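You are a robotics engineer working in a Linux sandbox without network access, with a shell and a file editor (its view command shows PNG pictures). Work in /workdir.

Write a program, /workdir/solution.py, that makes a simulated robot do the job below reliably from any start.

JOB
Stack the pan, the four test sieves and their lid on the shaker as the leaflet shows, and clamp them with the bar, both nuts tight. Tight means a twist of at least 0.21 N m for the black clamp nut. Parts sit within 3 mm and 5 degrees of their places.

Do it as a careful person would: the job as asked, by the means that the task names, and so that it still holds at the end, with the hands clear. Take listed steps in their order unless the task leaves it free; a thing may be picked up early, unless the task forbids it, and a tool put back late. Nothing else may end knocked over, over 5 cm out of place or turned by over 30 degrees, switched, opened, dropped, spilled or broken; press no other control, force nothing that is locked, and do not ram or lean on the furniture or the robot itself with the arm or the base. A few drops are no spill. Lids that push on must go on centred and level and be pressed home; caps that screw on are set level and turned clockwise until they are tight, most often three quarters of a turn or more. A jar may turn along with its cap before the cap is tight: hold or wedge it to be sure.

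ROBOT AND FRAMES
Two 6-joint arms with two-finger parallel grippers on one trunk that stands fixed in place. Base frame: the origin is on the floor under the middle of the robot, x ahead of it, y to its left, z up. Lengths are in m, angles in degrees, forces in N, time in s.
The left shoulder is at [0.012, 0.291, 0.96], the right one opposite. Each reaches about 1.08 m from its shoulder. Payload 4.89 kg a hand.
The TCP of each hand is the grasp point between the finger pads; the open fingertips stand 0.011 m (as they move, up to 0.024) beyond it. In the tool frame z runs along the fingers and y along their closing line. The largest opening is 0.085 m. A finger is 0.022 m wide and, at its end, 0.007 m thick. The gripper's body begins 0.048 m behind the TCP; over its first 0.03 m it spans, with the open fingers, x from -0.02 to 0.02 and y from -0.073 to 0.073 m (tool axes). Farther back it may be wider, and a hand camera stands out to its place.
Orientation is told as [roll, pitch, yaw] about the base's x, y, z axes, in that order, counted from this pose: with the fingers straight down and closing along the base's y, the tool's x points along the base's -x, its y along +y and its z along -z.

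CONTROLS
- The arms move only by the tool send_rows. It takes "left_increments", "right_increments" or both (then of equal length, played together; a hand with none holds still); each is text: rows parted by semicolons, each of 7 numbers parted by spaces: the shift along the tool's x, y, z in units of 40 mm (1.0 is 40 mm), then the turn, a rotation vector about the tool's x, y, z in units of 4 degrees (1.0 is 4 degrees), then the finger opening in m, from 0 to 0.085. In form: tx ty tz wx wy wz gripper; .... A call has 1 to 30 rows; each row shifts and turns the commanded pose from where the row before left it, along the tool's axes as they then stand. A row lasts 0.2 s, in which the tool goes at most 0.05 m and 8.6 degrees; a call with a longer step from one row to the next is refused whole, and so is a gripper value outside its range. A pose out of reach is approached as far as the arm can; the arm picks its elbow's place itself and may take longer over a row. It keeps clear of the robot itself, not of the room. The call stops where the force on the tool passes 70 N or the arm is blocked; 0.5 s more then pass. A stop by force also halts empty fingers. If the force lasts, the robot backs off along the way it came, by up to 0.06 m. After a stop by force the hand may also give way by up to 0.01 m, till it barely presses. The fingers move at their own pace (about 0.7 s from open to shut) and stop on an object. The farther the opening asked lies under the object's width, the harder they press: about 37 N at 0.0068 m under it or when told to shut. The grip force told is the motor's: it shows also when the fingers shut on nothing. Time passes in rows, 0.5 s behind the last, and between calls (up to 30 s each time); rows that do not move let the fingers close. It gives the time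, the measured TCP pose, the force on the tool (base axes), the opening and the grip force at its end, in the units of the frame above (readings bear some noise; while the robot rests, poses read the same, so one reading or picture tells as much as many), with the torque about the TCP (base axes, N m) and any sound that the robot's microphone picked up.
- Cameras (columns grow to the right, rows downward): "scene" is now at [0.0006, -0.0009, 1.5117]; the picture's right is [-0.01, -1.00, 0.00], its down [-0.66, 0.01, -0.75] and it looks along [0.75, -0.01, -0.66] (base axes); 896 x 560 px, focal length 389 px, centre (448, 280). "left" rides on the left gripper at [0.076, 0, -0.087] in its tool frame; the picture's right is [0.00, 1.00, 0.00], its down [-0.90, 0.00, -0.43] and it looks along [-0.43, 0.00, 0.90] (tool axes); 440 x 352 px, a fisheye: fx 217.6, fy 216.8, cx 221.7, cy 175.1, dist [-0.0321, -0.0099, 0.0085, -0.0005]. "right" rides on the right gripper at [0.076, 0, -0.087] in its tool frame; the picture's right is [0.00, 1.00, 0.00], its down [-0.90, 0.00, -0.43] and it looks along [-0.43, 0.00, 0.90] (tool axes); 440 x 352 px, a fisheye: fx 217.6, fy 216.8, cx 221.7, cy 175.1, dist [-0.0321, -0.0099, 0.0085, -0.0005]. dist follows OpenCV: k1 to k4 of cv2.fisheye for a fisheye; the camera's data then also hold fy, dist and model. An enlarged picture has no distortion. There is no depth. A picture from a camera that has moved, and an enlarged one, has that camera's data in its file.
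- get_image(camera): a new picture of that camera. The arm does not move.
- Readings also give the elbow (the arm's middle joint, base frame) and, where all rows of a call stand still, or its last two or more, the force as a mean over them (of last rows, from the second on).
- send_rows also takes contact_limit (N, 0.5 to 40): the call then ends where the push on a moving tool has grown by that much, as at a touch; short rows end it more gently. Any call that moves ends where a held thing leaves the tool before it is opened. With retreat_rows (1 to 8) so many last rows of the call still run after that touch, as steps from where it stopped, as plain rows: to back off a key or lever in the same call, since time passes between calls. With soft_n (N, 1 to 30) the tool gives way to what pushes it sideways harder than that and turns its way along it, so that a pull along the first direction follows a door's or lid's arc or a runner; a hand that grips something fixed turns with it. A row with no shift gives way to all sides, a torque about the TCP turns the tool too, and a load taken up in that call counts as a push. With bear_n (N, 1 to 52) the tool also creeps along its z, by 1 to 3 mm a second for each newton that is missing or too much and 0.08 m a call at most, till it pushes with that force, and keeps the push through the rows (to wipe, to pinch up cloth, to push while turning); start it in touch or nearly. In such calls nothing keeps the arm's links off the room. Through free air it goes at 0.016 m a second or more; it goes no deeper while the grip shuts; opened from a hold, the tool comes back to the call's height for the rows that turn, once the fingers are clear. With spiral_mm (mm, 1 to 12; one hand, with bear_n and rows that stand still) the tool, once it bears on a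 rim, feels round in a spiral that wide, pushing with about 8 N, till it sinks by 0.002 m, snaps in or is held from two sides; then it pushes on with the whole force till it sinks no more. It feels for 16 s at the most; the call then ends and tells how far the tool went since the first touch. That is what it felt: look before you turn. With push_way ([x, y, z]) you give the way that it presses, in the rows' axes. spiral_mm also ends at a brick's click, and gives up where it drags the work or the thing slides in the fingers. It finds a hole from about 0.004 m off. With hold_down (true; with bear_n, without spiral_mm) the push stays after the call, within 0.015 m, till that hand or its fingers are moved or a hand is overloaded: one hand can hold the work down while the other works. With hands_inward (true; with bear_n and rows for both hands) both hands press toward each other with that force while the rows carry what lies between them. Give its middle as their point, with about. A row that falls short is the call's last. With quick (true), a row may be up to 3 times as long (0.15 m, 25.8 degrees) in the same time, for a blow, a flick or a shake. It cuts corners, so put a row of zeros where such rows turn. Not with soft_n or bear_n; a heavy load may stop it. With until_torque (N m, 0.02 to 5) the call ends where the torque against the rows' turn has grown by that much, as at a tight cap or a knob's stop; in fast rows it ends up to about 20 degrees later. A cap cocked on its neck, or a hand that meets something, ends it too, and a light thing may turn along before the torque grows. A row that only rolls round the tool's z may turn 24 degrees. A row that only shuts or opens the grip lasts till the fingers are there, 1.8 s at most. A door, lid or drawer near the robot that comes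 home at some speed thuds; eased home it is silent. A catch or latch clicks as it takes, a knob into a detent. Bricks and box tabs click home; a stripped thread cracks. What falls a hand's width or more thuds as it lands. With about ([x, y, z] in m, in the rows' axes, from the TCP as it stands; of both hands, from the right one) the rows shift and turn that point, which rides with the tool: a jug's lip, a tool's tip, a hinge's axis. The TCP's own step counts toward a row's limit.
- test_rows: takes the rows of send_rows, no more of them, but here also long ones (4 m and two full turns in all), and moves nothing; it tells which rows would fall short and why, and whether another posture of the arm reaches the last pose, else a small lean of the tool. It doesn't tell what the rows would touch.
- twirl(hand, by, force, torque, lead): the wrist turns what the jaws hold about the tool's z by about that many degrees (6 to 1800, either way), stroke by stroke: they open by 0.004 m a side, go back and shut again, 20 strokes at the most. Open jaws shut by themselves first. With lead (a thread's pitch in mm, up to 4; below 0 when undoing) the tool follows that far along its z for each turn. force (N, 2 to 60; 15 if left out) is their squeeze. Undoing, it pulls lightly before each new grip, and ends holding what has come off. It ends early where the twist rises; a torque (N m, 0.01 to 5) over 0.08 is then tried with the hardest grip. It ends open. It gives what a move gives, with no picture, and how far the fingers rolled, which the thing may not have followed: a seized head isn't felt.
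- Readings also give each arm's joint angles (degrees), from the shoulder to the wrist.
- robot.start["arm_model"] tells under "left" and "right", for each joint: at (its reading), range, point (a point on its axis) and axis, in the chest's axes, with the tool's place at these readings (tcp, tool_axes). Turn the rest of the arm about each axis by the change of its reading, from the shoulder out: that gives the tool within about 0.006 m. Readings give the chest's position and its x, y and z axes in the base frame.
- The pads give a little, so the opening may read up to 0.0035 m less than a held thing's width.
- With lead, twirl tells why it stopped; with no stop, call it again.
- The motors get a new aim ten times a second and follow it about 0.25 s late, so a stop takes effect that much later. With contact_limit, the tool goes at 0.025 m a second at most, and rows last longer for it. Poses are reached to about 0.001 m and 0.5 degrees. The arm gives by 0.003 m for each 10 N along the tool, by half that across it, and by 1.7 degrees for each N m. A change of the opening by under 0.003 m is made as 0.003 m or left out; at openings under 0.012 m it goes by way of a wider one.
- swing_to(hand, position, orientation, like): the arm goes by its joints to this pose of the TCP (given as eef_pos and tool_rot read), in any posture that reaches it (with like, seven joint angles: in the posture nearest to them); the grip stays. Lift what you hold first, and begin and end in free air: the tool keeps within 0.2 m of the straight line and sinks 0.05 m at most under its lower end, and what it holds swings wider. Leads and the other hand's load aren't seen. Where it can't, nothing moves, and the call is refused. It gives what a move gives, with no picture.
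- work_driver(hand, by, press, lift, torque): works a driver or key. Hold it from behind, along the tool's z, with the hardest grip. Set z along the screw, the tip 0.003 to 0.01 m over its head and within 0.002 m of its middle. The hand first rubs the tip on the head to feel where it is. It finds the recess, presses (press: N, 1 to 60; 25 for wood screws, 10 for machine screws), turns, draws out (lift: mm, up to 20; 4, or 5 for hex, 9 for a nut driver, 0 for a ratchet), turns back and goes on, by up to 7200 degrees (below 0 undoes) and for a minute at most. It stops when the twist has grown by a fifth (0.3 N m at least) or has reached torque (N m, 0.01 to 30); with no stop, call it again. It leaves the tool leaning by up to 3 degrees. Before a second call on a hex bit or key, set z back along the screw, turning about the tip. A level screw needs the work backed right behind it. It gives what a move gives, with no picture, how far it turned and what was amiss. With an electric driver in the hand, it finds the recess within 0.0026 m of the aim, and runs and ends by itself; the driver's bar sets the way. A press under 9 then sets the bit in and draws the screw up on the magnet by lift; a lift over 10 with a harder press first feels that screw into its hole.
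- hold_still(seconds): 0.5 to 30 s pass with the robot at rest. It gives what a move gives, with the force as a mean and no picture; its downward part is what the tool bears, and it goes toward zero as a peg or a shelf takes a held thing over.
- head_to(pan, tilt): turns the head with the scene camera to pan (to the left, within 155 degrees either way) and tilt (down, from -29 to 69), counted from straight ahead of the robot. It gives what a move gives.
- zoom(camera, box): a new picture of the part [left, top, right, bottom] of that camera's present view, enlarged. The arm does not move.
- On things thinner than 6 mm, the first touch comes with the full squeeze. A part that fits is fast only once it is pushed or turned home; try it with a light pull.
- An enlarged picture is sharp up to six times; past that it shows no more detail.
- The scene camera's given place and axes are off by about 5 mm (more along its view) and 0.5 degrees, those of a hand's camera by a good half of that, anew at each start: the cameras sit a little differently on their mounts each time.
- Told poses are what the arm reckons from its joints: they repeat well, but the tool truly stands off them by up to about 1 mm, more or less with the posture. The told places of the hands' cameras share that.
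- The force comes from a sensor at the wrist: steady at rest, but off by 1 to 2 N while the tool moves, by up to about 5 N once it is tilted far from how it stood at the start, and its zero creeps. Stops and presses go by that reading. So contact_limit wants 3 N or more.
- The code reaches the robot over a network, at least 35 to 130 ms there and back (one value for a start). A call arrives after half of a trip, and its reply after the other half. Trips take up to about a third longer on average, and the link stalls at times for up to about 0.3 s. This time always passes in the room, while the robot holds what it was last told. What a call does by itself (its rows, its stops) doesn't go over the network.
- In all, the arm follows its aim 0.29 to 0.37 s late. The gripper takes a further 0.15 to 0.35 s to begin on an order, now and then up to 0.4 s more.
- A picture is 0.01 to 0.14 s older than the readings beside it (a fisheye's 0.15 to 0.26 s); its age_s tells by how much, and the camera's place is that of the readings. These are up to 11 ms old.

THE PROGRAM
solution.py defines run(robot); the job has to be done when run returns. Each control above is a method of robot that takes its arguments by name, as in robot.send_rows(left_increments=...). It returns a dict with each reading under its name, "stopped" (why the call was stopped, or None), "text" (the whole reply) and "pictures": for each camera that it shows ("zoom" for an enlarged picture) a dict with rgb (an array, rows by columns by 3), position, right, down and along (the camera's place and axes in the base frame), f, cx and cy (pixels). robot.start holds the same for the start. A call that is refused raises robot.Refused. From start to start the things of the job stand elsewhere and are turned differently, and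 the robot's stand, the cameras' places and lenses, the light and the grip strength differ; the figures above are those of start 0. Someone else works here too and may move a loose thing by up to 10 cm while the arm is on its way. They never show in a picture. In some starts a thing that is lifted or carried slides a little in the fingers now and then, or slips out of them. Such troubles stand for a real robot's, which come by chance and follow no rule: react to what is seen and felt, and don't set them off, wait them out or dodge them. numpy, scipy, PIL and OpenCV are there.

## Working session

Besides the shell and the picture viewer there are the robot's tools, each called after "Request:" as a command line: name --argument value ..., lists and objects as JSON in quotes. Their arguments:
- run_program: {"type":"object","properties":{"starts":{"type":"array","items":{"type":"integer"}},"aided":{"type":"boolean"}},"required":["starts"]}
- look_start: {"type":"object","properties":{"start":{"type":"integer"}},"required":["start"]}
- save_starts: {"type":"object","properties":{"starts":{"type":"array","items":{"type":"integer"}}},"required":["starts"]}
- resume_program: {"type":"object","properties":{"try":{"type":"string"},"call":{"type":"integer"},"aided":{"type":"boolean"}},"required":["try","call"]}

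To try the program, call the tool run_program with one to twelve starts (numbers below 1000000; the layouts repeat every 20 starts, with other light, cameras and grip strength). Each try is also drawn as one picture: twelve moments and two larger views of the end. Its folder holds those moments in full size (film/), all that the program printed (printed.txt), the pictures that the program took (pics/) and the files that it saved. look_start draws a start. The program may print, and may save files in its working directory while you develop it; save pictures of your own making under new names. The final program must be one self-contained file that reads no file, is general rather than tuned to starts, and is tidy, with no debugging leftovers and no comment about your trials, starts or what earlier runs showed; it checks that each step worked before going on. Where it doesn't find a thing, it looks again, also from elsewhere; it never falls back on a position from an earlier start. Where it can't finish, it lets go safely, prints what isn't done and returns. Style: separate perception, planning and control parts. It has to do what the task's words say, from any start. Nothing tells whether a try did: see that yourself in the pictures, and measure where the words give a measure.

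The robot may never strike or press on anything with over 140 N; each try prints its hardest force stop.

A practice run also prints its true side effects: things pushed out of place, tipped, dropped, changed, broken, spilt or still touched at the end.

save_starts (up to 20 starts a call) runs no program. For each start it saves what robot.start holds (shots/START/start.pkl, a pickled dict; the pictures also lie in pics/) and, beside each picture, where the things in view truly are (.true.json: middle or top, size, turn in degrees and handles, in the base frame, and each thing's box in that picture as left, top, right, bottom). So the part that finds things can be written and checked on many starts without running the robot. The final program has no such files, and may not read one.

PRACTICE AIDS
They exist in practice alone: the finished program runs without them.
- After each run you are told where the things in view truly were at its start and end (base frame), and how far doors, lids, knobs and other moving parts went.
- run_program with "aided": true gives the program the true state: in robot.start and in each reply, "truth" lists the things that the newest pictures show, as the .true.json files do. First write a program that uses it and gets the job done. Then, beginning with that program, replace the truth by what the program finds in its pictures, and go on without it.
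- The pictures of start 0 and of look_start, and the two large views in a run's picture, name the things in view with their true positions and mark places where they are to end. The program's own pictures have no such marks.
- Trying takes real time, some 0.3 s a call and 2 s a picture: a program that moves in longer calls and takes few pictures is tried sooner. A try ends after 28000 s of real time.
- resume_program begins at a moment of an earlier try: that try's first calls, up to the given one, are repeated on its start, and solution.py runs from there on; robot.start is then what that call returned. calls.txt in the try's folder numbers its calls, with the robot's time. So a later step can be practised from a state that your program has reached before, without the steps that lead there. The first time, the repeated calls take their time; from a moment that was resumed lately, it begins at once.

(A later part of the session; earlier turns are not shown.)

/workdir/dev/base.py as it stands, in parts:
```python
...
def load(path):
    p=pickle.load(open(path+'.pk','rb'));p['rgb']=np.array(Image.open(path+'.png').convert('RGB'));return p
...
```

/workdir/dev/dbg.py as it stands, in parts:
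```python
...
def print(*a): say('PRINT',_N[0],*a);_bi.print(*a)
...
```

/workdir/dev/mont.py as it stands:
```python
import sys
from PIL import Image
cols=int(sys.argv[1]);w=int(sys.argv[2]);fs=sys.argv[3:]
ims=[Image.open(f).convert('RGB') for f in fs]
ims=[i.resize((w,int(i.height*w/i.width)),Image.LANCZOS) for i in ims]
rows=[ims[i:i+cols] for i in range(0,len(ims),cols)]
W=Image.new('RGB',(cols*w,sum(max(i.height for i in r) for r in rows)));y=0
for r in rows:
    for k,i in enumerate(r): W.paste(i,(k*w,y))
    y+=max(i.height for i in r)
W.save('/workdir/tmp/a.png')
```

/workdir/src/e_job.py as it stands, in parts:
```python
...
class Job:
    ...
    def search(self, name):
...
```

```bash
cd /workdir; grep -hE "^(DESCENT|HARD|PRINT|STROKES|== (run|tig))" runs/017_start30/log.txt | cut -c1-200; grep -A6 PROBE runs/017_start30/log.txt | grep -vE "^ #|^==|PLAN|^--" | cut -c1-150; grep "fit.* nut" runs/017_start30/log.txt | cut -c1-150
```

```text
== run_down nut left from call 211
STROKES left -22.5 75.0 cost 3.7 [  0. -10.   0.]
DESCENT 216 nut left 0.00
DESCENT 274 nut left 6.47
== run_down nut right from call 294
STROKES right 22.5 60.0 cost 6.1 [  0. -20.   0.]
DESCENT 298 nut right 0.00
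DESCENT 372 nut right 6.20
DESCENT 386 nut right 6.16
DESCENT 400 nut right 6.12
PRINT 416 the nut right does not run down its thread; trying again
STROKES right 22.5 52.5 cost 5.9 [  0. -15.   0.]
DESCENT 422 nut right 6.16
DESCENT 440 nut right 6.15
DESCENT 458 nut right 6.26
DESCENT 476 nut right 5.85
PRINT 496 the nut right does not run down its thread; trying again
STROKES right 22.5 52.5 cost 5.8 [  0. -15.   0.]
DESCENT 502 nut right 6.10
DESCENT 520 nut right 5.72
DESCENT 542 nut right 5.96
DESCENT 560 nut right 6.56
PRINT 572 the nut right does not run down its thread; trying again
STROKES right 22.5 52.5 cost 5.9 [  0. -15.   0.]
DESCENT 578 nut right 6.52
DESCENT 592 nut right 6.25
DESCENT 610 nut right 6.04
DESCENT 628 nut right 6.17
PRINT 644 the nut right does not run down its thread; trying again
STROKES right 22.5 52.5 cost 5.9 [  0. -15.   0.]
DESCENT 650 nut right 6.15
DESCENT 668 nut right 5.88
DESCENT 690 nut right 6.05
DESCENT 708 nut right 6.04
PRINT 724 the nut right does not run down its thread; trying again
STROKES right 22.5 52.5 cost 5.9 [  0. -15.   0.]
DESCENT 730 nut right 5.83
DESCENT 752 nut right 6.27
DESCENT 770 nut right 6.50
DESCENT 784 nut right 6.02
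PRINT 800 the nut right does not run down its thread; trying again
PRINT 802 Giving up: 6 attempts have failed
PRINT 803 the nut left is not tight; the nut right is not tight
PROBE pan blue
  find 49 pan [0.8712 0.0517 0.8253] -0 like 1.12
  fit 50 rin at [0.8745 0.0506 0.8268] d [ 3.3 -1.1  1.5] [ 0. -0.  0.] lean 0.0 sup 0.91 err [-1.5 -0.4  0.8] tilt 0
SEAT 50 pan [-0.7  0.9  1.5] lean 0.0 False
  find 50 blue [0.8547 0.0593 0.8513] -0 like 0.43
  fit 51 rin at [0.86   0.0566 0.8445] d [ 5.3 -2.7 -6.8] [-1.1 -4.3  0. ] lean 4.5 sup 0.44 err [-16.    5.6  18.5] tilt 0
SEAT 51 blue [-15.1   7.   -6.8] lean 4.5 False
PROBE blue green
  find 71 blue [0.8727 0.0503 0.8512] -0 like 1.07
  fit 72 rin at [0.8752 0.0502 0.8517] d [ 2.5 -0.1  0.4] [0.1 0.  0. ] lean 0.1 sup 0.88 err [-0.8 -0.8  0.7] tilt 0
SEAT 72 blue [0.  0.4 0.4] lean 0.1 True
  find 72 green [0.8442 0.0563 0.8765] -0 like 0.36
  fit 73 rin at [0.8445 0.0543 0.8735] d [ 0.3 -1.9 -3. ] [0.8 0.2 0. ] lean 0.8 sup 0.38 err [-31.5   3.3  22.5] tilt 0
SEAT 73 green [-30.7   4.9  -3. ] lean 0.8 False
PROBE green yellow
  find 95 green [0.8742 0.0502 0.8753] -0 like 0.96
  fit 96 rin at [0.8752 0.0506 0.8767] d [1.  0.4 1.4] [0.1 0.  0. ] lean 0.1 sup 0.87 err [-0.8 -0.4  0.7] tilt 0
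SEAT 96 green [-1.5  0.9  1.4] lean 0.1 True
  find 96 yellow [0.8487 0.0671 0.9003] -0 like 0.36
  fit 97 rin at [0.85   0.0685 0.8955] d [ 1.2  1.4 -4.8] [-1.4 -0.4  0. ] lean 1.4 sup 0.37 err [-26.   17.5  19.5] tilt 0
SEAT 97 yellow [-26.6  18.6  -4.8] lean 1.4 False
PROBE yellow red
  find 117 yellow [0.8731 0.0517 0.9011] -0 like 1.37
  fit 118 rin at [0.8753 0.0511 0.9014] d [ 2.2 -0.7  0.3] [ 0.1 -0.   0. ] lean 0.1 sup 0.87 err [-0.7  0.1  0.4] tilt 0
SEAT 118 yellow [-0.3  1.3  0.3] lean 0.1 True
  find 118 red [0.8443 0.0644 0.9259] -0 like 0.30
  fit 119 rin at [0.8455 0.0653 0.919 ] d [ 1.3  1.  -6.9] [0.1 0.6 0. ] lean 0.6 sup 0.37 err [-30.5  14.3  18. ] tilt 0
SEAT 119 red [-29.6  15.3  -6.9] lean 0.6 False
PROBE red lid
  find 139 red [0.8712 0.0523 0.926 ] -0 like 1.34
  fit 140 rin at [0.8743 0.0508 0.9262] d [ 3.1 -1.5  0.2] [0.1 0.  0. ] lean 0.1 sup 0.87 err [-0.7 -0.2  0.2] tilt 0
SEAT 140 red [-0.8  0.5  0.2] lean 0.1 True
  find 140 lid [0.8892 0.0266 0.9291] -0 like 0.39
  fit 141 lid at [0.8922 0.0246 0.9329] d [ 3.  -2.   3.8] [-3.4 -1.6  0. ] lean 3.8 sup 0.26 err [-94.8 158.6 182.9] tilt 0
SEAT 141 lid [ 16.7 -25.6   3.8] lean 3.8 False
PROBE lid bar
  find 163 lid [0.8742 0.0521 0.9283] -0 like 1.20
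  fit 164 lid at [0.8768 0.0505 0.9256] d [ 2.7 -1.6 -2.7] [ 0.  -0.2  0. ] lean 0.2 sup 0.72 err [ 1.8 -0.5 -3.4] tilt 0
SEAT 164 lid [ 1.7  0.4 -2.7] lean 0.2 True
  find 164 bar [0.8682 0.0142 0.9383] 48 like 0.28
  fit 165 bar at [0.866  0.0146 0.9355] d [-2.1  0.4 -2.8] [-2.7 -1.6  0.3] lean 3.2 sup 0.26 err [118.  -47.4 172.5] tilt 0
SEAT 165 bar [ -9.5 -35.   -2.8] lean 3.2 False
PROBE bar nut left
  find 186 bar [0.8757 0.0502 0.9383] -0 like 0.99
  fit 187 bar at [0.8762 0.0506 0.9393] d [0.5 0.4 1. ] [0.3 3.4 0.9] lean 3.4 sup 0.77 err [ 0.2 -0.4 -0.7] tilt 2
SEAT 187 bar [1.  0.9 1. ] lean 3.4 False
  find 187 nut left [0.8344 0.1227 0.9628] -0 like 0.44
  fit 188 nut at [0.8302 0.1247 0.9647] d [-4.3  2.   1.9] [0.7 0.8 0. ] lean 1.0 sup 0.23 err [184.2 -17.3 207.7] tilt 0
SEAT 188 nut left [-44.2   1.5   1.9] lean 1.0 False
PROBE nut left nut right
  find 209 nut left [0.8719 0.1182 0.9628] -0 like 0.68
  fit 210 nut at [0.871  0.1198 0.9682] d [-0.9  1.6  5.4] [ 0.7 -1.5  0. ] lean 1.6 sup 0.55 err [-4.  -4.2  5.2] tilt 0
SEAT 210 nut left [-3.4 -3.9  5.4] lean 1.6 False
  find 210 nut right [ 0.836  -0.0253  0.9628] -0 like 0.18
  fit 211 nut at [ 0.8337 -0.0265  0.9581] d [-2.3 -1.2 -4.7] [-0.5  2.   0. ] lean 2.1 sup 0.23 err [ -41.3 -150.5   -4.9] tilt 0
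SEAT 211 nut right [-42.3  -1.8  -4.7] lean 2.1 False
  fit 188 nut at [0.8302 0.1247 0.9647] d [-4.3  2.   1.9] [0.7 0.8 0. ] lean 1.0 sup 0.23 err [184.2 -17.3 207.7] tilt 0
  fit 193 nut at [0.6458 0.1403 0.7573] d [0.8 0.8 1. ] [0. 0. 0.] lean 0.0 sup 0.68 err [-0.2 -1.7  0.3] tilt 0
  fit 206 nut at [0.8746 0.1223 0.963 ] d [ 0.1 -0.1 -0.4] [0.4 0.  0. ] lean 0.7 sup 0.60 err [-0.4 -1.7 -0. ] tilt 0
  fit 210 nut at [0.871  0.1198 0.9682] d [-0.9  1.6  5.4] [ 0.7 -1.5  0. ] lean 1.6 sup 0.55 err [-4.  -4.2  5.2] tilt 0
  fit 211 nut at [ 0.8337 -0.0265  0.9581] d [-2.3 -1.2 -4.7] [-0.5  2.   0. ] lean 2.1 sup 0.23 err [ -41.3 -150.5   -4.9] tilt 0
  fit 216 nut at [0.8746 0.1224 0.9632] d [0.1 0.1 0.4] [0. 0. 0.] lean 0.0 sup 0.72 err [-0.4 -1.6  0.2] tilt 0
  fit 274 nut at [0.8743 0.1225 0.9567] d [-0.9 -0.5  0.8] [0. 0. 0.] lean 0.0 sup 0.68 err [-0.7 -1.5 -0.3] tilt 0
  fit 281 nut at [ 0.6573 -0.0971  0.7561] d [ 0.3  0.4 -0.2] [0. 0. 0.] lean 0.0 sup 0.75 err [-0.7 -1.1 -0.9] tilt 0
  fit 294 nut at [ 0.8747 -0.0249  0.9624] d [ 0.6  0.2 -0.1] [0.  0.3 0. ] lean 0.2 sup 0.65 err [-0.3 -0.9 -0.6] tilt 0
  fit 298 nut at [ 0.8739 -0.0254  0.9624] d [-0.8 -0.5 -0.4] [0. 0. 0.] lean 0.0 sup 0.63 err [-1.1 -1.4 -0.6] tilt 0
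  fit 372 nut at [ 0.8735 -0.0254  0.9562] d [-0.9  0.5  0.8] [0. 0. 0.] lean 0.0 sup 0.61 err [-1.5 -1.4 -0.8] tilt 0
  fit 386 nut at [ 0.8736 -0.0253  0.9563] d [-1.3  0.7  0.9] [0. 0. 0.] lean 0.0 sup 0.62 err [-1.4 -1.3 -0.7] tilt 0
  fit 400 nut at [ 0.8736 -0.0254  0.9563] d [-1.   0.9  0.9] [0. 0. 0.] lean 0.0 sup 0.62 err [-1.4 -1.4 -0.7] tilt 0
  fit 422 nut at [ 0.8738 -0.0254  0.9563] d [-0.8  0.8  0.9] [0. 0. 0.] lean 0.0 sup 0.66 err [-1.2 -1.4 -0.7] tilt 0
  fit 440 nut at [ 0.8733 -0.0251  0.9563] d [-1.1  1.2  0.9] [0. 0. 0.] lean 0.0 sup 0.66 err [-1.7 -1.1 -0.7] tilt 0
  fit 458 nut at [ 0.8736 -0.0253  0.9562] d [-1.   0.9  0.8] [0. 0. 0.] lean 0.0 sup 0.65 err [-1.4 -1.3 -0.8] tilt 0
  fit 476 nut at [ 0.8736 -0.0253  0.9566] d [-1.   0.9  1.2] [0. 0. 0.] lean 0.0 sup 0.64 err [-1.4 -1.3 -0.4] tilt 0
  fit 502 nut at [ 0.8736 -0.0253  0.9563] d [-0.7  0.6  0.9] [0. 0. 0.] lean 0.0 sup 0.66 err [-1.4 -1.3 -0.7] tilt 0
  fit 520 nut at [ 0.8736 -0.0252  0.9567] d [-1.2  0.9  1.3] [0. 0. 0.] lean 0.0 sup 0.66 err [-1.4 -1.2 -0.3] tilt 0
  fit 542 nut at [ 0.8736 -0.0254  0.9565] d [-0.8  0.8  1.1] [0. 0. 0.] lean 0.0 sup 0.65 err [-1.4 -1.4 -0.5] tilt 0
  fit 560 nut at [ 0.8736 -0.0253  0.9559] d [-1.   0.8  0.5] [0. 0. 0.] lean 0.0 sup 0.64 err [-1.4 -1.3 -1.1] tilt 0
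  fit 578 nut at [ 0.8739 -0.0252  0.9559] d [-0.6  0.8  0.5] [0. 0. 0.] lean 0.0 sup 0.65 err [-1.1 -1.2 -1.1] tilt 0
  fit 592 nut at [ 0.8736 -0.025   0.9562] d [-0.9  0.9  0.8] [0. 0. 0.] lean 0.0 sup 0.66 err [-1.4 -1.  -0.8] tilt 0
  fit 610 nut at [ 0.8733 -0.0252  0.9564] d [-1.3  1.   1. ] [0. 0. 0.] lean 0.0 sup 0.64 err [-1.7 -1.2 -0.6] tilt 0
  fit 628 nut at [ 0.8737 -0.0252  0.9563] d [-0.7  0.9  0.9] [0. 0. 0.] lean 0.0 sup 0.65 err [-1.3 -1.2 -0.7] tilt 0
  fit 650 nut at [ 0.8735 -0.0252  0.9563] d [-1.1  0.9  0.9] [0. 0. 0.] lean 0.0 sup 0.63 err [-1.5 -1.2 -0.7] tilt 0
  fit 668 nut at [ 0.8736 -0.0253  0.9566] d [-1.   0.9  1.2] [0. 0. 0.] lean 0.0 sup 0.64 err [-1.4 -1.3 -0.4] tilt 0
  fit 690 nut at [ 0.8736 -0.0253  0.9564] d [-0.9  0.7  1. ] [0. 0. 0.] lean 0.0 sup 0.66 err [-1.4 -1.3 -0.6] tilt 0
  fit 708 nut at [ 0.8736 -0.0251  0.9564] d [-1.  1.  1.] [0. 0. 0.] lean 0.0 sup 0.67 err [-1.4 -1.1 -0.6] tilt 0
  fit 730 nut at [ 0.8735 -0.0254  0.9566] d [-0.9  0.6  1.2] [0. 0. 0.] lean 0.0 sup 0.65 err [-1.5 -1.4 -0.4] tilt 0
  fit 752 nut at [ 0.8736 -0.0251  0.9562] d [-1.1  0.8  0.8] [0. 0. 0.] lean 0.0 sup 0.65 err [-1.4 -1.1 -0.8] tilt 0
  fit 770 nut at [ 0.8736 -0.0255  0.9559] d [-1.   0.7  0.5] [0. 0. 0.] lean 0.0 sup 0.66 err [-1.4 -1.5 -1.1] tilt 0
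  fit 784 nut at [ 0.8735 -0.0255  0.9564] d [-1.1  0.9  1. ] [0. 0. 0.] lean 0.0 sup 0.66 err [-1.5 -1.5 -0.6] tilt 0
```

View /workdir/runs/017_start30/film.png

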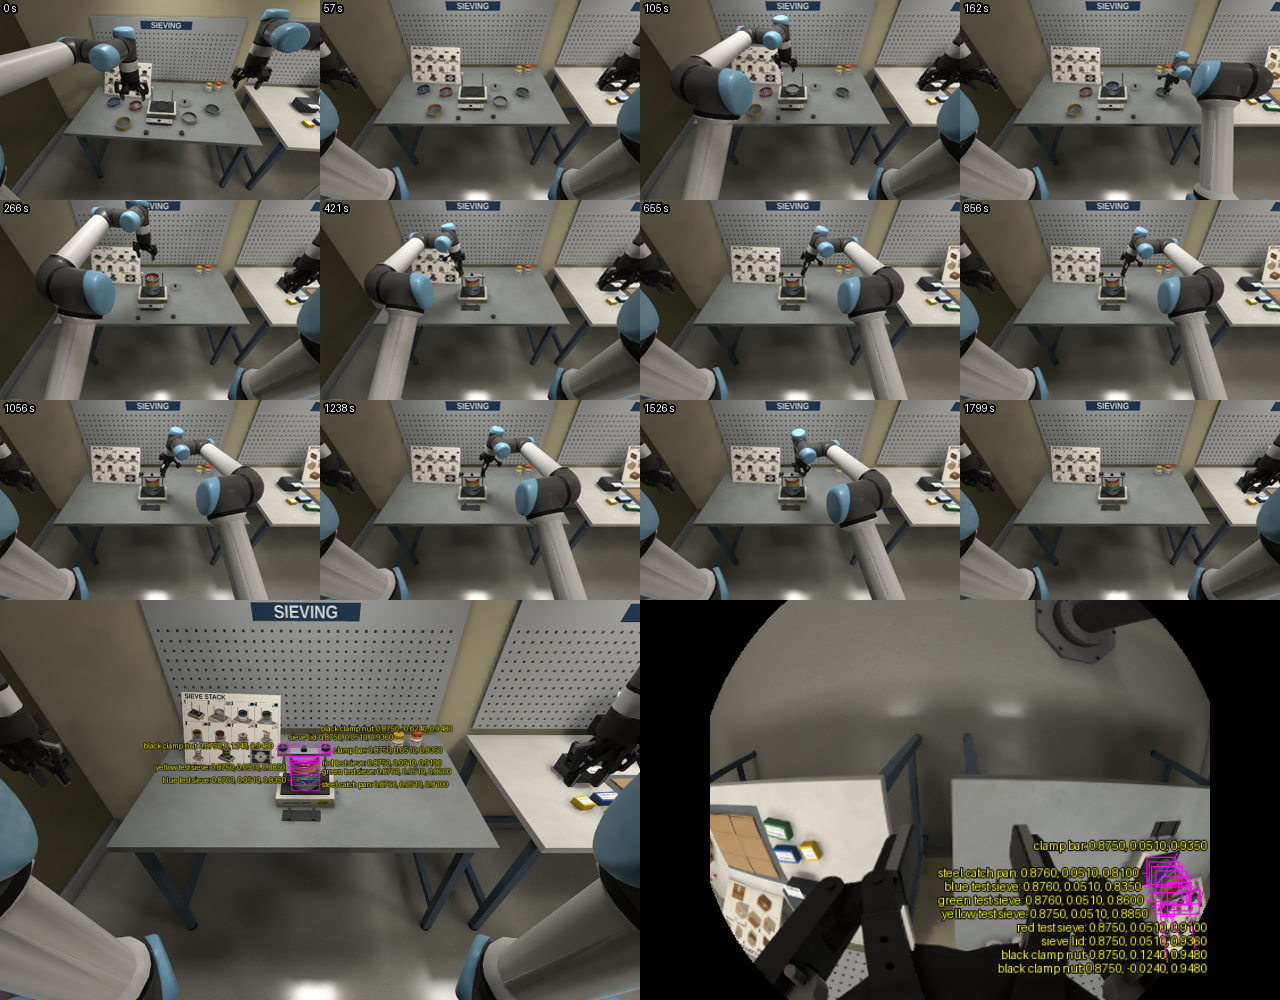

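```bash
cd /workdir && sed -n '/== install bar/,/== install nut left/p' runs/017_start30/log.txt | cut -c1-250; python3 - <<'EOF'
import pickle,glob
for n in ('v164_lid0','v184_bar0','v187_bar0','v216_nut0','v274_nut0','v298_nut0','v372_nut0','v784_nut0'):
    try: d=pickle.load(open('/workdir/runs/017_start30/%s.pk'%n,'rb'))
    except Exception as e: print(n,e);continue
    for t in d['truth']:
        if any(k in t['name'] for k in('clamp bar','lid','nut','red')): print(n,t['name'],t['centre'],t.get('tilt'),t['foot_top_z'],t.get('size'))
EOF
```

```text
== install bar from call 165
PLAN bar left cost 4.98 tool [ 0. 20. 90.] [ 0. 20. 91.]
 #166 324.2 send l n25  [0.8756, 0.0573, 0.9947] [0.1, 20.1, 90.5] F [0.3, 1.8, -0.5] T [-0.26, 0.05, -0.02] w 0.0605 0.0 
  fit 168 rod at [0.8744 0.0489 0.7932] d [-0.8 -0.8  1.4] [0. 0. 0.] lean 0.0 sup 0.72 
 #169 327.5 send l n11  [0.744, 0.0703, 0.8227] [-0.1, 19.7, 90.0] F [0.4, 1.4, 0.5] T [-0.13, 0.06, 0.0] w 0.0605 0.1 
  find 170 bar [0.7485 0.06   0.7623] -0 like 1.19
  fit 171 bar at [0.7484 0.0612 0.7622] d [-0.1  1.2 -0.1] [ 0.   0.  -0.3] lean 0.0 sup 0.81 err [ 0.4 -0.8 -0.8] tilt 0
 #172 329.9 send l n2 {'contact_limit': 6} [0.7489, 0.0695, 0.8111] [-0.1, 19.7, 90.0] F [0.2, 0.8, 0.6] T [-0.07, 0.02, 0.01] w 0.0605 0.0 
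 #173 332.2 send l n8 {'contact_limit': 6} [0.7486, 0.0695, 0.7782] [-0.1, 19.7, 90.0] F [0.4, 1.7, 0.3] T [-0.2, 0.06, 0.0] w 0.0605 0.1 
 #174 334.4 send l n1  [0.7486, 0.0695, 0.7784] [-0.2, 19.6, 90.0] F [1.0, 2.0, 0.3] T [-0.29, 0.07, 0.01] w 0.0379 30.9 
 #175 336.1 send l n5  [0.7482, 0.0694, 0.823] [-0.1, 19.6, 90.0] F [0.2, 0.9, -2.4] T [-0.13, 0.04, -0.01] w 0.0379 31.0 
  held 176 bar at [0.7476 0.0606 0.8062] d [-0.4 -0.5 -0.6] [ 0.1 -0.4  0.6] lean 0.3 sup 0.83 err [-0.4 -1.4 -1.8] tilt 0
 #177 340.2 send l n15  [0.8756, 0.0585, 0.9984] [0.3, 19.5, 90.6] F [0.5, 1.2, -1.8] T [-0.15, 0.07, -0.02] w 0.0379 31.4 
  held 178 bar at [0.8749 0.0503 0.9823] d [-0.   0.6  0.7] [0.3 0.  0.1] lean 0.5 sup 0.80 err [-1.1 -0.7 -0.7] tilt 0
 #179 342.0 send l n4  [0.8754, 0.0575, 0.9939] [0.3, 20.0, 90.6] F [0.2, 1.2, -2.0] T [-0.15, 0.05, 0.01] w 0.0379 31.9 
 #180 347.2 send l n22 {'contact_limit': 8} [0.8757, 0.0586, 0.9551] [0.3, 19.7, 90.6] F [0.3, 1.3, 2.9] T [0.01, 0.04, 0.01] w 0.0379 32.1 
  held 181 bar at [0.875  0.0498 0.9402] d [ 0.  -0.5  1.3] [ 0.9  0.4 -0.2] lean 1.3 sup 0.77 err [ 0.  -1.2  0.2] tilt 0
SEAT 181 bar [0.6 0.9 0.6] lean 1.3 True
 #182 349.9 send l n1  [0.8757, 0.0586, 0.9552] [0.3, 19.8, 90.6] F [0.1, 1.8, 0.2] T [-0.22, 0.03, 0.01] w 0.0605 0.0 
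 #183 351.8 send l n6  [0.8755, 0.0588, 0.9986] [0.3, 19.8, 90.6] F [0.1, 1.3, -0.3] T [-0.16, 0.04, -0.02] w 0.0605 0.0 
  fit 184 bar at [0.8753 0.0501 0.939 ] d [ 0.2  0.3 -1.2] [-1.4  2.1 -0. ] lean 2.6 sup 0.75 err [-0.7 -0.9 -1. ] tilt 2
SEAT 184 bar [ 0.9  1.2 -0.7] lean 2.6 True
 #185 357.4 send l n23  [0.81, 0.148, 1.14] [0.4, -5.0, -19.9] F [-0.5, 0.6, -0.2] T [-0.09, -0.04, 0.03] w 0.0852 0.0 
PROBE bar nut left
  find 186 bar [0.8757 0.0502 0.9383] -0 like 0.99
  fit 187 bar at [0.8762 0.0506 0.9393] d [0.5 0.4 1. ] [0.3 3.4 0.9] lean 3.4 sup 0.77 err [ 0.2 -0.4 -0.7] tilt 2
SEAT 187 bar [1.  0.9 1. ] lean 3.4 False
  find 187 nut left [0.8344 0.1227 0.9628] -0 like 0.44
  fit 188 nut at [0.8302 0.1247 0.9647] d [-4.3  2.   1.9] [0.7 0.8 0. ] lean 1.0 sup 0.23 err [184.2 -17.3 207.7] tilt 0
SEAT 188 nut left [-44.2   1.5   1.9] lean 1.0 False
== install nut left from call 188
v164_lid0 red test sieve [0.875, 0.051, 0.91] 0 [0.894, 0.926] [0.105, 0.105, 0.032]
v164_lid0 sieve lid [0.875, 0.051, 0.936] 0 [0.919, 0.953] [0.105, 0.105, 0.034]
v164_lid0 clamp bar [0.748, 0.062, 0.758] 0 [0.753, 0.763] [0.184, 0.038, 0.01]
v164_lid0 black clamp nut [0.646, 0.142, 0.748] 0 [0.74, 0.757] [0.032, 0.032, 0.017]
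v164_lid0 black clamp nut [0.658, -0.096, 0.748] 0 [0.74, 0.757] [0.032, 0.032, 0.017]
v184_bar0 red test sieve [0.875, 0.051, 0.91] 0 [0.894, 0.926] [0.105, 0.105, 0.032]
v184_bar0 sieve lid [0.875, 0.051, 0.936] 0 [0.919, 0.953] [0.105, 0.105, 0.034]
v184_bar0 clamp bar [0.876, 0.051, 0.935] 2 [0.929, 0.94] [0.184, 0.038, 0.01]
v184_bar0 black clamp nut [0.646, 0.142, 0.748] 0 [0.74, 0.757] [0.032, 0.032, 0.017]
v184_bar0 black clamp nut [0.658, -0.096, 0.748] 0 [0.74, 0.757] [0.032, 0.032, 0.017]
v187_bar0 red test sieve [0.875, 0.051, 0.91] 0 [0.894, 0.926] [0.105, 0.105, 0.032]
v187_bar0 sieve lid [0.875, 0.051, 0.936] 0 [0.919, 0.953] [0.105, 0.105, 0.034]
v187_bar0 clamp bar [0.876, 0.051, 0.935] 2 [0.929, 0.94] [0.184, 0.038, 0.01]
v187_bar0 black clamp nut [0.646, 0.142, 0.748] 0 [0.74, 0.757] [0.032, 0.032, 0.017]
v187_bar0 black clamp nut [0.658, -0.096, 0.748] 0 [0.74, 0.757] [0.032, 0.032, 0.017]
v216_nut0 red test sieve [0.875, 0.051, 0.91] 0 [0.894, 0.926] [0.105, 0.105, 0.032]
v216_nut0 sieve lid [0.875, 0.051, 0.936] 0 [0.919, 0.953] [0.105, 0.105, 0.034]
v216_nut0 clamp bar [0.876, 0.051, 0.935] 2 [0.929, 0.94] [0.184, 0.038, 0.01]
v216_nut0 black clamp nut [0.875, 0.124, 0.955] 0 [0.946, 0.963] [0.032, 0.032, 0.017]
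v216_nut0 black clamp nut [0.658, -0.096, 0.748] 0 [0.74, 0.757] [0.032, 0.032, 0.017]
v274_nut0 red test sieve [0.875, 0.051, 0.91] 0 [0.894, 0.926] [0.105, 0.105, 0.032]
v274_nut0 sieve lid [0.875, 0.051, 0.936] 0 [0.919, 0.953] [0.105, 0.105, 0.034]
v274_nut0 clamp bar [0.875, 0.051, 0.935] 0 [0.93, 0.94] [0.184, 0.038, 0.01]
v274_nut0 black clamp nut [0.875, 0.124, 0.948] 0 [0.94, 0.957] [0.032, 0.032, 0.017]
v274_nut0 black clamp nut [0.658, -0.096, 0.748] 0 [0.74, 0.757] [0.032, 0.032, 0.017]
v298_nut0 red test sieve [0.875, 0.051, 0.91] 0 [0.894, 0.926] [0.105, 0.105, 0.032]
v298_nut0 sieve lid [0.875, 0.051, 0.936] 0 [0.919, 0.953] [0.105, 0.105, 0.034]
v298_nut0 clamp bar [0.875, 0.051, 0.935] 0 [0.93, 0.94] [0.184, 0.038, 0.01]
v298_nut0 black clamp nut [0.875, 0.124, 0.948] 0 [0.94, 0.957] [0.032, 0.032, 0.017]
v298_nut0 black clamp nut [0.875, -0.024, 0.955] 0 [0.946, 0.963] [0.032, 0.032, 0.017]
v372_nut0 red test sieve [0.875, 0.051, 0.91] 0 [0.894, 0.926] [0.105, 0.105, 0.032]
v372_nut0 sieve lid [0.875, 0.051, 0.936] 0 [0.919, 0.953] [0.105, 0.105, 0.034]
v372_nut0 clamp bar [0.875, 0.051, 0.935] 0 [0.93, 0.94] [0.184, 0.038, 0.01]
v372_nut0 black clamp nut [0.875, 0.124, 0.948] 0 [0.94, 0.957] [0.032, 0.032, 0.017]
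v372_nut0 black clamp nut [0.875, -0.024, 0.948] 0 [0.94, 0.957] [0.032, 0.032, 0.017]
v784_nut0 red test sieve [0.875, 0.051, 0.91] 0 [0.894, 0.926] [0.105, 0.105, 0.032]
v784_nut0 sieve lid [0.875, 0.051, 0.936] 0 [0.919, 0.953] [0.105, 0.105, 0.034]
v784_nut0 clamp bar [0.875, 0.051, 0.935] 0 [0.93, 0.94] [0.184, 0.038, 0.01]
v784_nut0 black clamp nut [0.875, 0.124, 0.948] 0 [0.94, 0.957] [0.032, 0.032, 0.017]
v784_nut0 black clamp nut [0.875, -0.024, 0.948] 0 [0.94, 0.957] [0.032, 0.032, 0.017]
```

```bash
cd /workdir && python3 dev/mont.py 3 520 runs/017_start30/v181_bar0.png runs/017_start30/v184_bar0.png runs/017_start30/v187_bar0.png runs/017_start30/v274_nut0.png runs/017_start30/v372_nut0.png runs/017_start30/v164_lid0.png; python3 - <<'EOF'
import pickle,glob,re
for run in sorted(glob.glob('/workdir/runs/016*')):
  last=None
  for f in sorted(glob.glob(run+'/v*_*0.pk'),key=lambda f:int(re.search(r'/v(\d+)_',f).group(1))):
    d=pickle.load(open(f,'rb'))
    s=[(t['name'][-3:],t['centre'],t.get('tilt'),t['foot_top_z']) for t in d['truth'] if any(k in t['name'] for k in('clamp bar','nut')) and .92<t['centre'][2]<.957]
    if s!=last and s: print(run[-2:],f.split('/')[-1],s)
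    last=s
EOF
```

```text
21 v157_bar0.pk [('bar', [0.876, 0.05, 0.935], 1, [0.929, 0.941])]
21 v160_bar0.pk [('bar', [0.876, 0.05, 0.934], 0, [0.929, 0.939])]
21 v175_nut0.pk [('bar', [0.876, 0.05, 0.934], 0, [0.929, 0.939]), ('nut', [0.875, 0.124, 0.955], 0, [0.946, 0.963])]
21 v235_nut0.pk [('bar', [0.876, 0.05, 0.934], 0, [0.929, 0.939]), ('nut', [0.875, 0.124, 0.948], 0, [0.94, 0.957])]
21 v267_nut0.pk [('bar', [0.876, 0.05, 0.934], 0, [0.929, 0.939]), ('nut', [0.875, 0.124, 0.948], 0, [0.94, 0.957]), ('nut', [0.875, -0.024, 0.955], 0, [0.946, 0.963])]
21 v283_nut0.pk [('bar', [0.876, 0.05, 0.934], 0, [0.929, 0.939]), ('nut', [0.875, 0.124, 0.948], 0, [0.94, 0.957]), ('nut', [0.875, -0.024, 0.954], 0, [0.945, 0.962])]
21 v530_bar0.pk [('bar', [0.874, 0.051, 0.935], 2, [0.927, 0.944]), ('nut', [0.875, 0.124, 0.947], 1, [0.938, 0.955]), ('nut', [0.875, -0.024, 0.952], 0, [0.943, 0.96])]
22 v160_bar0.pk [('bar', [0.875, 0.051, 0.935], 1, [0.928, 0.942])]
22 v163_bar0.pk [('bar', [0.875, 0.051, 0.934], 0, [0.929, 0.939])]
22 v178_nut0.pk [('bar', [0.875, 0.051, 0.934], 0, [0.929, 0.939]), ('nut', [0.875, 0.124, 0.955], 0, [0.946, 0.963])]
22 v238_nut0.pk [('bar', [0.875, 0.051, 0.934], 0, [0.929, 0.939]), ('nut', [0.875, 0.124, 0.948], 0, [0.94, 0.957])]
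22 v257_nut0.pk [('bar', [0.875, 0.051, 0.934], 0, [0.929, 0.939]), ('nut', [0.875, 0.124, 0.948], 0, [0.94, 0.957]), ('nut', [0.875, -0.024, 0.955], 0, [0.946, 0.963])]
22 v281_nut0.pk [('bar', [0.875, 0.051, 0.934], 0, [0.929, 0.939]), ('nut', [0.875, 0.124, 0.948], 0, [0.94, 0.957]), ('nut', [0.875, -0.024, 0.953], 0, [0.945, 0.962])]
22 v711_bar0.pk [('bar', [0.874, 0.051, 0.934], 1, [0.928, 0.94]), ('nut', [0.875, 0.124, 0.947], 1, [0.938, 0.956]), ('nut', [0.875, -0.024, 0.949], 0, [0.94, 0.957])]
23 v157_bar0.pk [('bar', [0.876, 0.051, 0.935], 1, [0.928, 0.942])]
23 v160_bar0.pk [('bar', [0.876, 0.051, 0.934], 0, [0.929, 0.939])]
23 v175_nut0.pk [('bar', [0.876, 0.051, 0.934], 0, [0.929, 0.939]), ('nut', [0.875, 0.124, 0.955], 0, [0.946, 0.963])]
23 v235_nut0.pk [('bar', [0.876, 0.051, 0.934], 0, [0.929, 0.939]), ('nut', [0.875, 0.124, 0.948], 0, [0.94, 0.957])]
23 v254_nut0.pk [('bar', [0.876, 0.051, 0.934], 0, [0.929, 0.939]), ('nut', [0.875, 0.124, 0.948], 0, [0.94, 0.957]), ('nut', [0.875, -0.024, 0.955], 0, [0.946, 0.963])]
23 v334_nut0.pk [('bar', [0.876, 0.051, 0.934], 0, [0.929, 0.939]), ('nut', [0.875, 0.124, 0.948], 0, [0.94, 0.957]), ('nut', [0.875, -0.024, 0.948], 0, [0.94, 0.957])]
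23 v770_bar0.pk [('bar', [0.876, 0.05, 0.934], 0, [0.928, 0.94]), ('nut', [0.875, 0.124, 0.948], 0, [0.94, 0.957]), ('nut', [0.875, -0.024, 0.947], 0, [0.938, 0.956])]
29 v157_bar0.pk [('bar', [0.876, 0.051, 0.935], 0, [0.93, 0.941])]
29 v160_bar0.pk [('bar', [0.876, 0.051, 0.934], 0, [0.929, 0.939])]
29 v175_nut0.pk [('bar', [0.876, 0.051, 0.934], 0, [0.929, 0.939]), ('nut', [0.875, 0.124, 0.955], 0, [0.946, 0.963])]
29 v235_nut0.pk [('bar', [0.876, 0.051, 0.934], 0, [0.929, 0.939]), ('nut', [0.875, 0.124, 0.948], 0, [0.94, 0.957])]
29 v254_nut0.pk [('bar', [0.876, 0.051, 0.934], 0, [0.929, 0.939]), ('nut', [0.875, 0.124, 0.948], 0, [0.94, 0.957]), ('nut', [0.875, -0.024, 0.955], 0, [0.946, 0.963])]
29 v274_nut0.pk [('bar', [0.876, 0.051, 0.934], 0, [0.929, 0.939]), ('nut', [0.875, 0.124, 0.948], 0, [0.94, 0.957]), ('nut', [0.875, -0.024, 0.954], 0, [0.945, 0.962])]
29 v1219_bar0.pk [('bar', [0.875, 0.051, 0.936], 2, [0.927, 0.945]), ('nut', [0.875, 0.124, 0.946], 1, [0.938, 0.955]), ('nut', [0.875, -0.024, 0.953], 0, [0.944, 0.961])]
```

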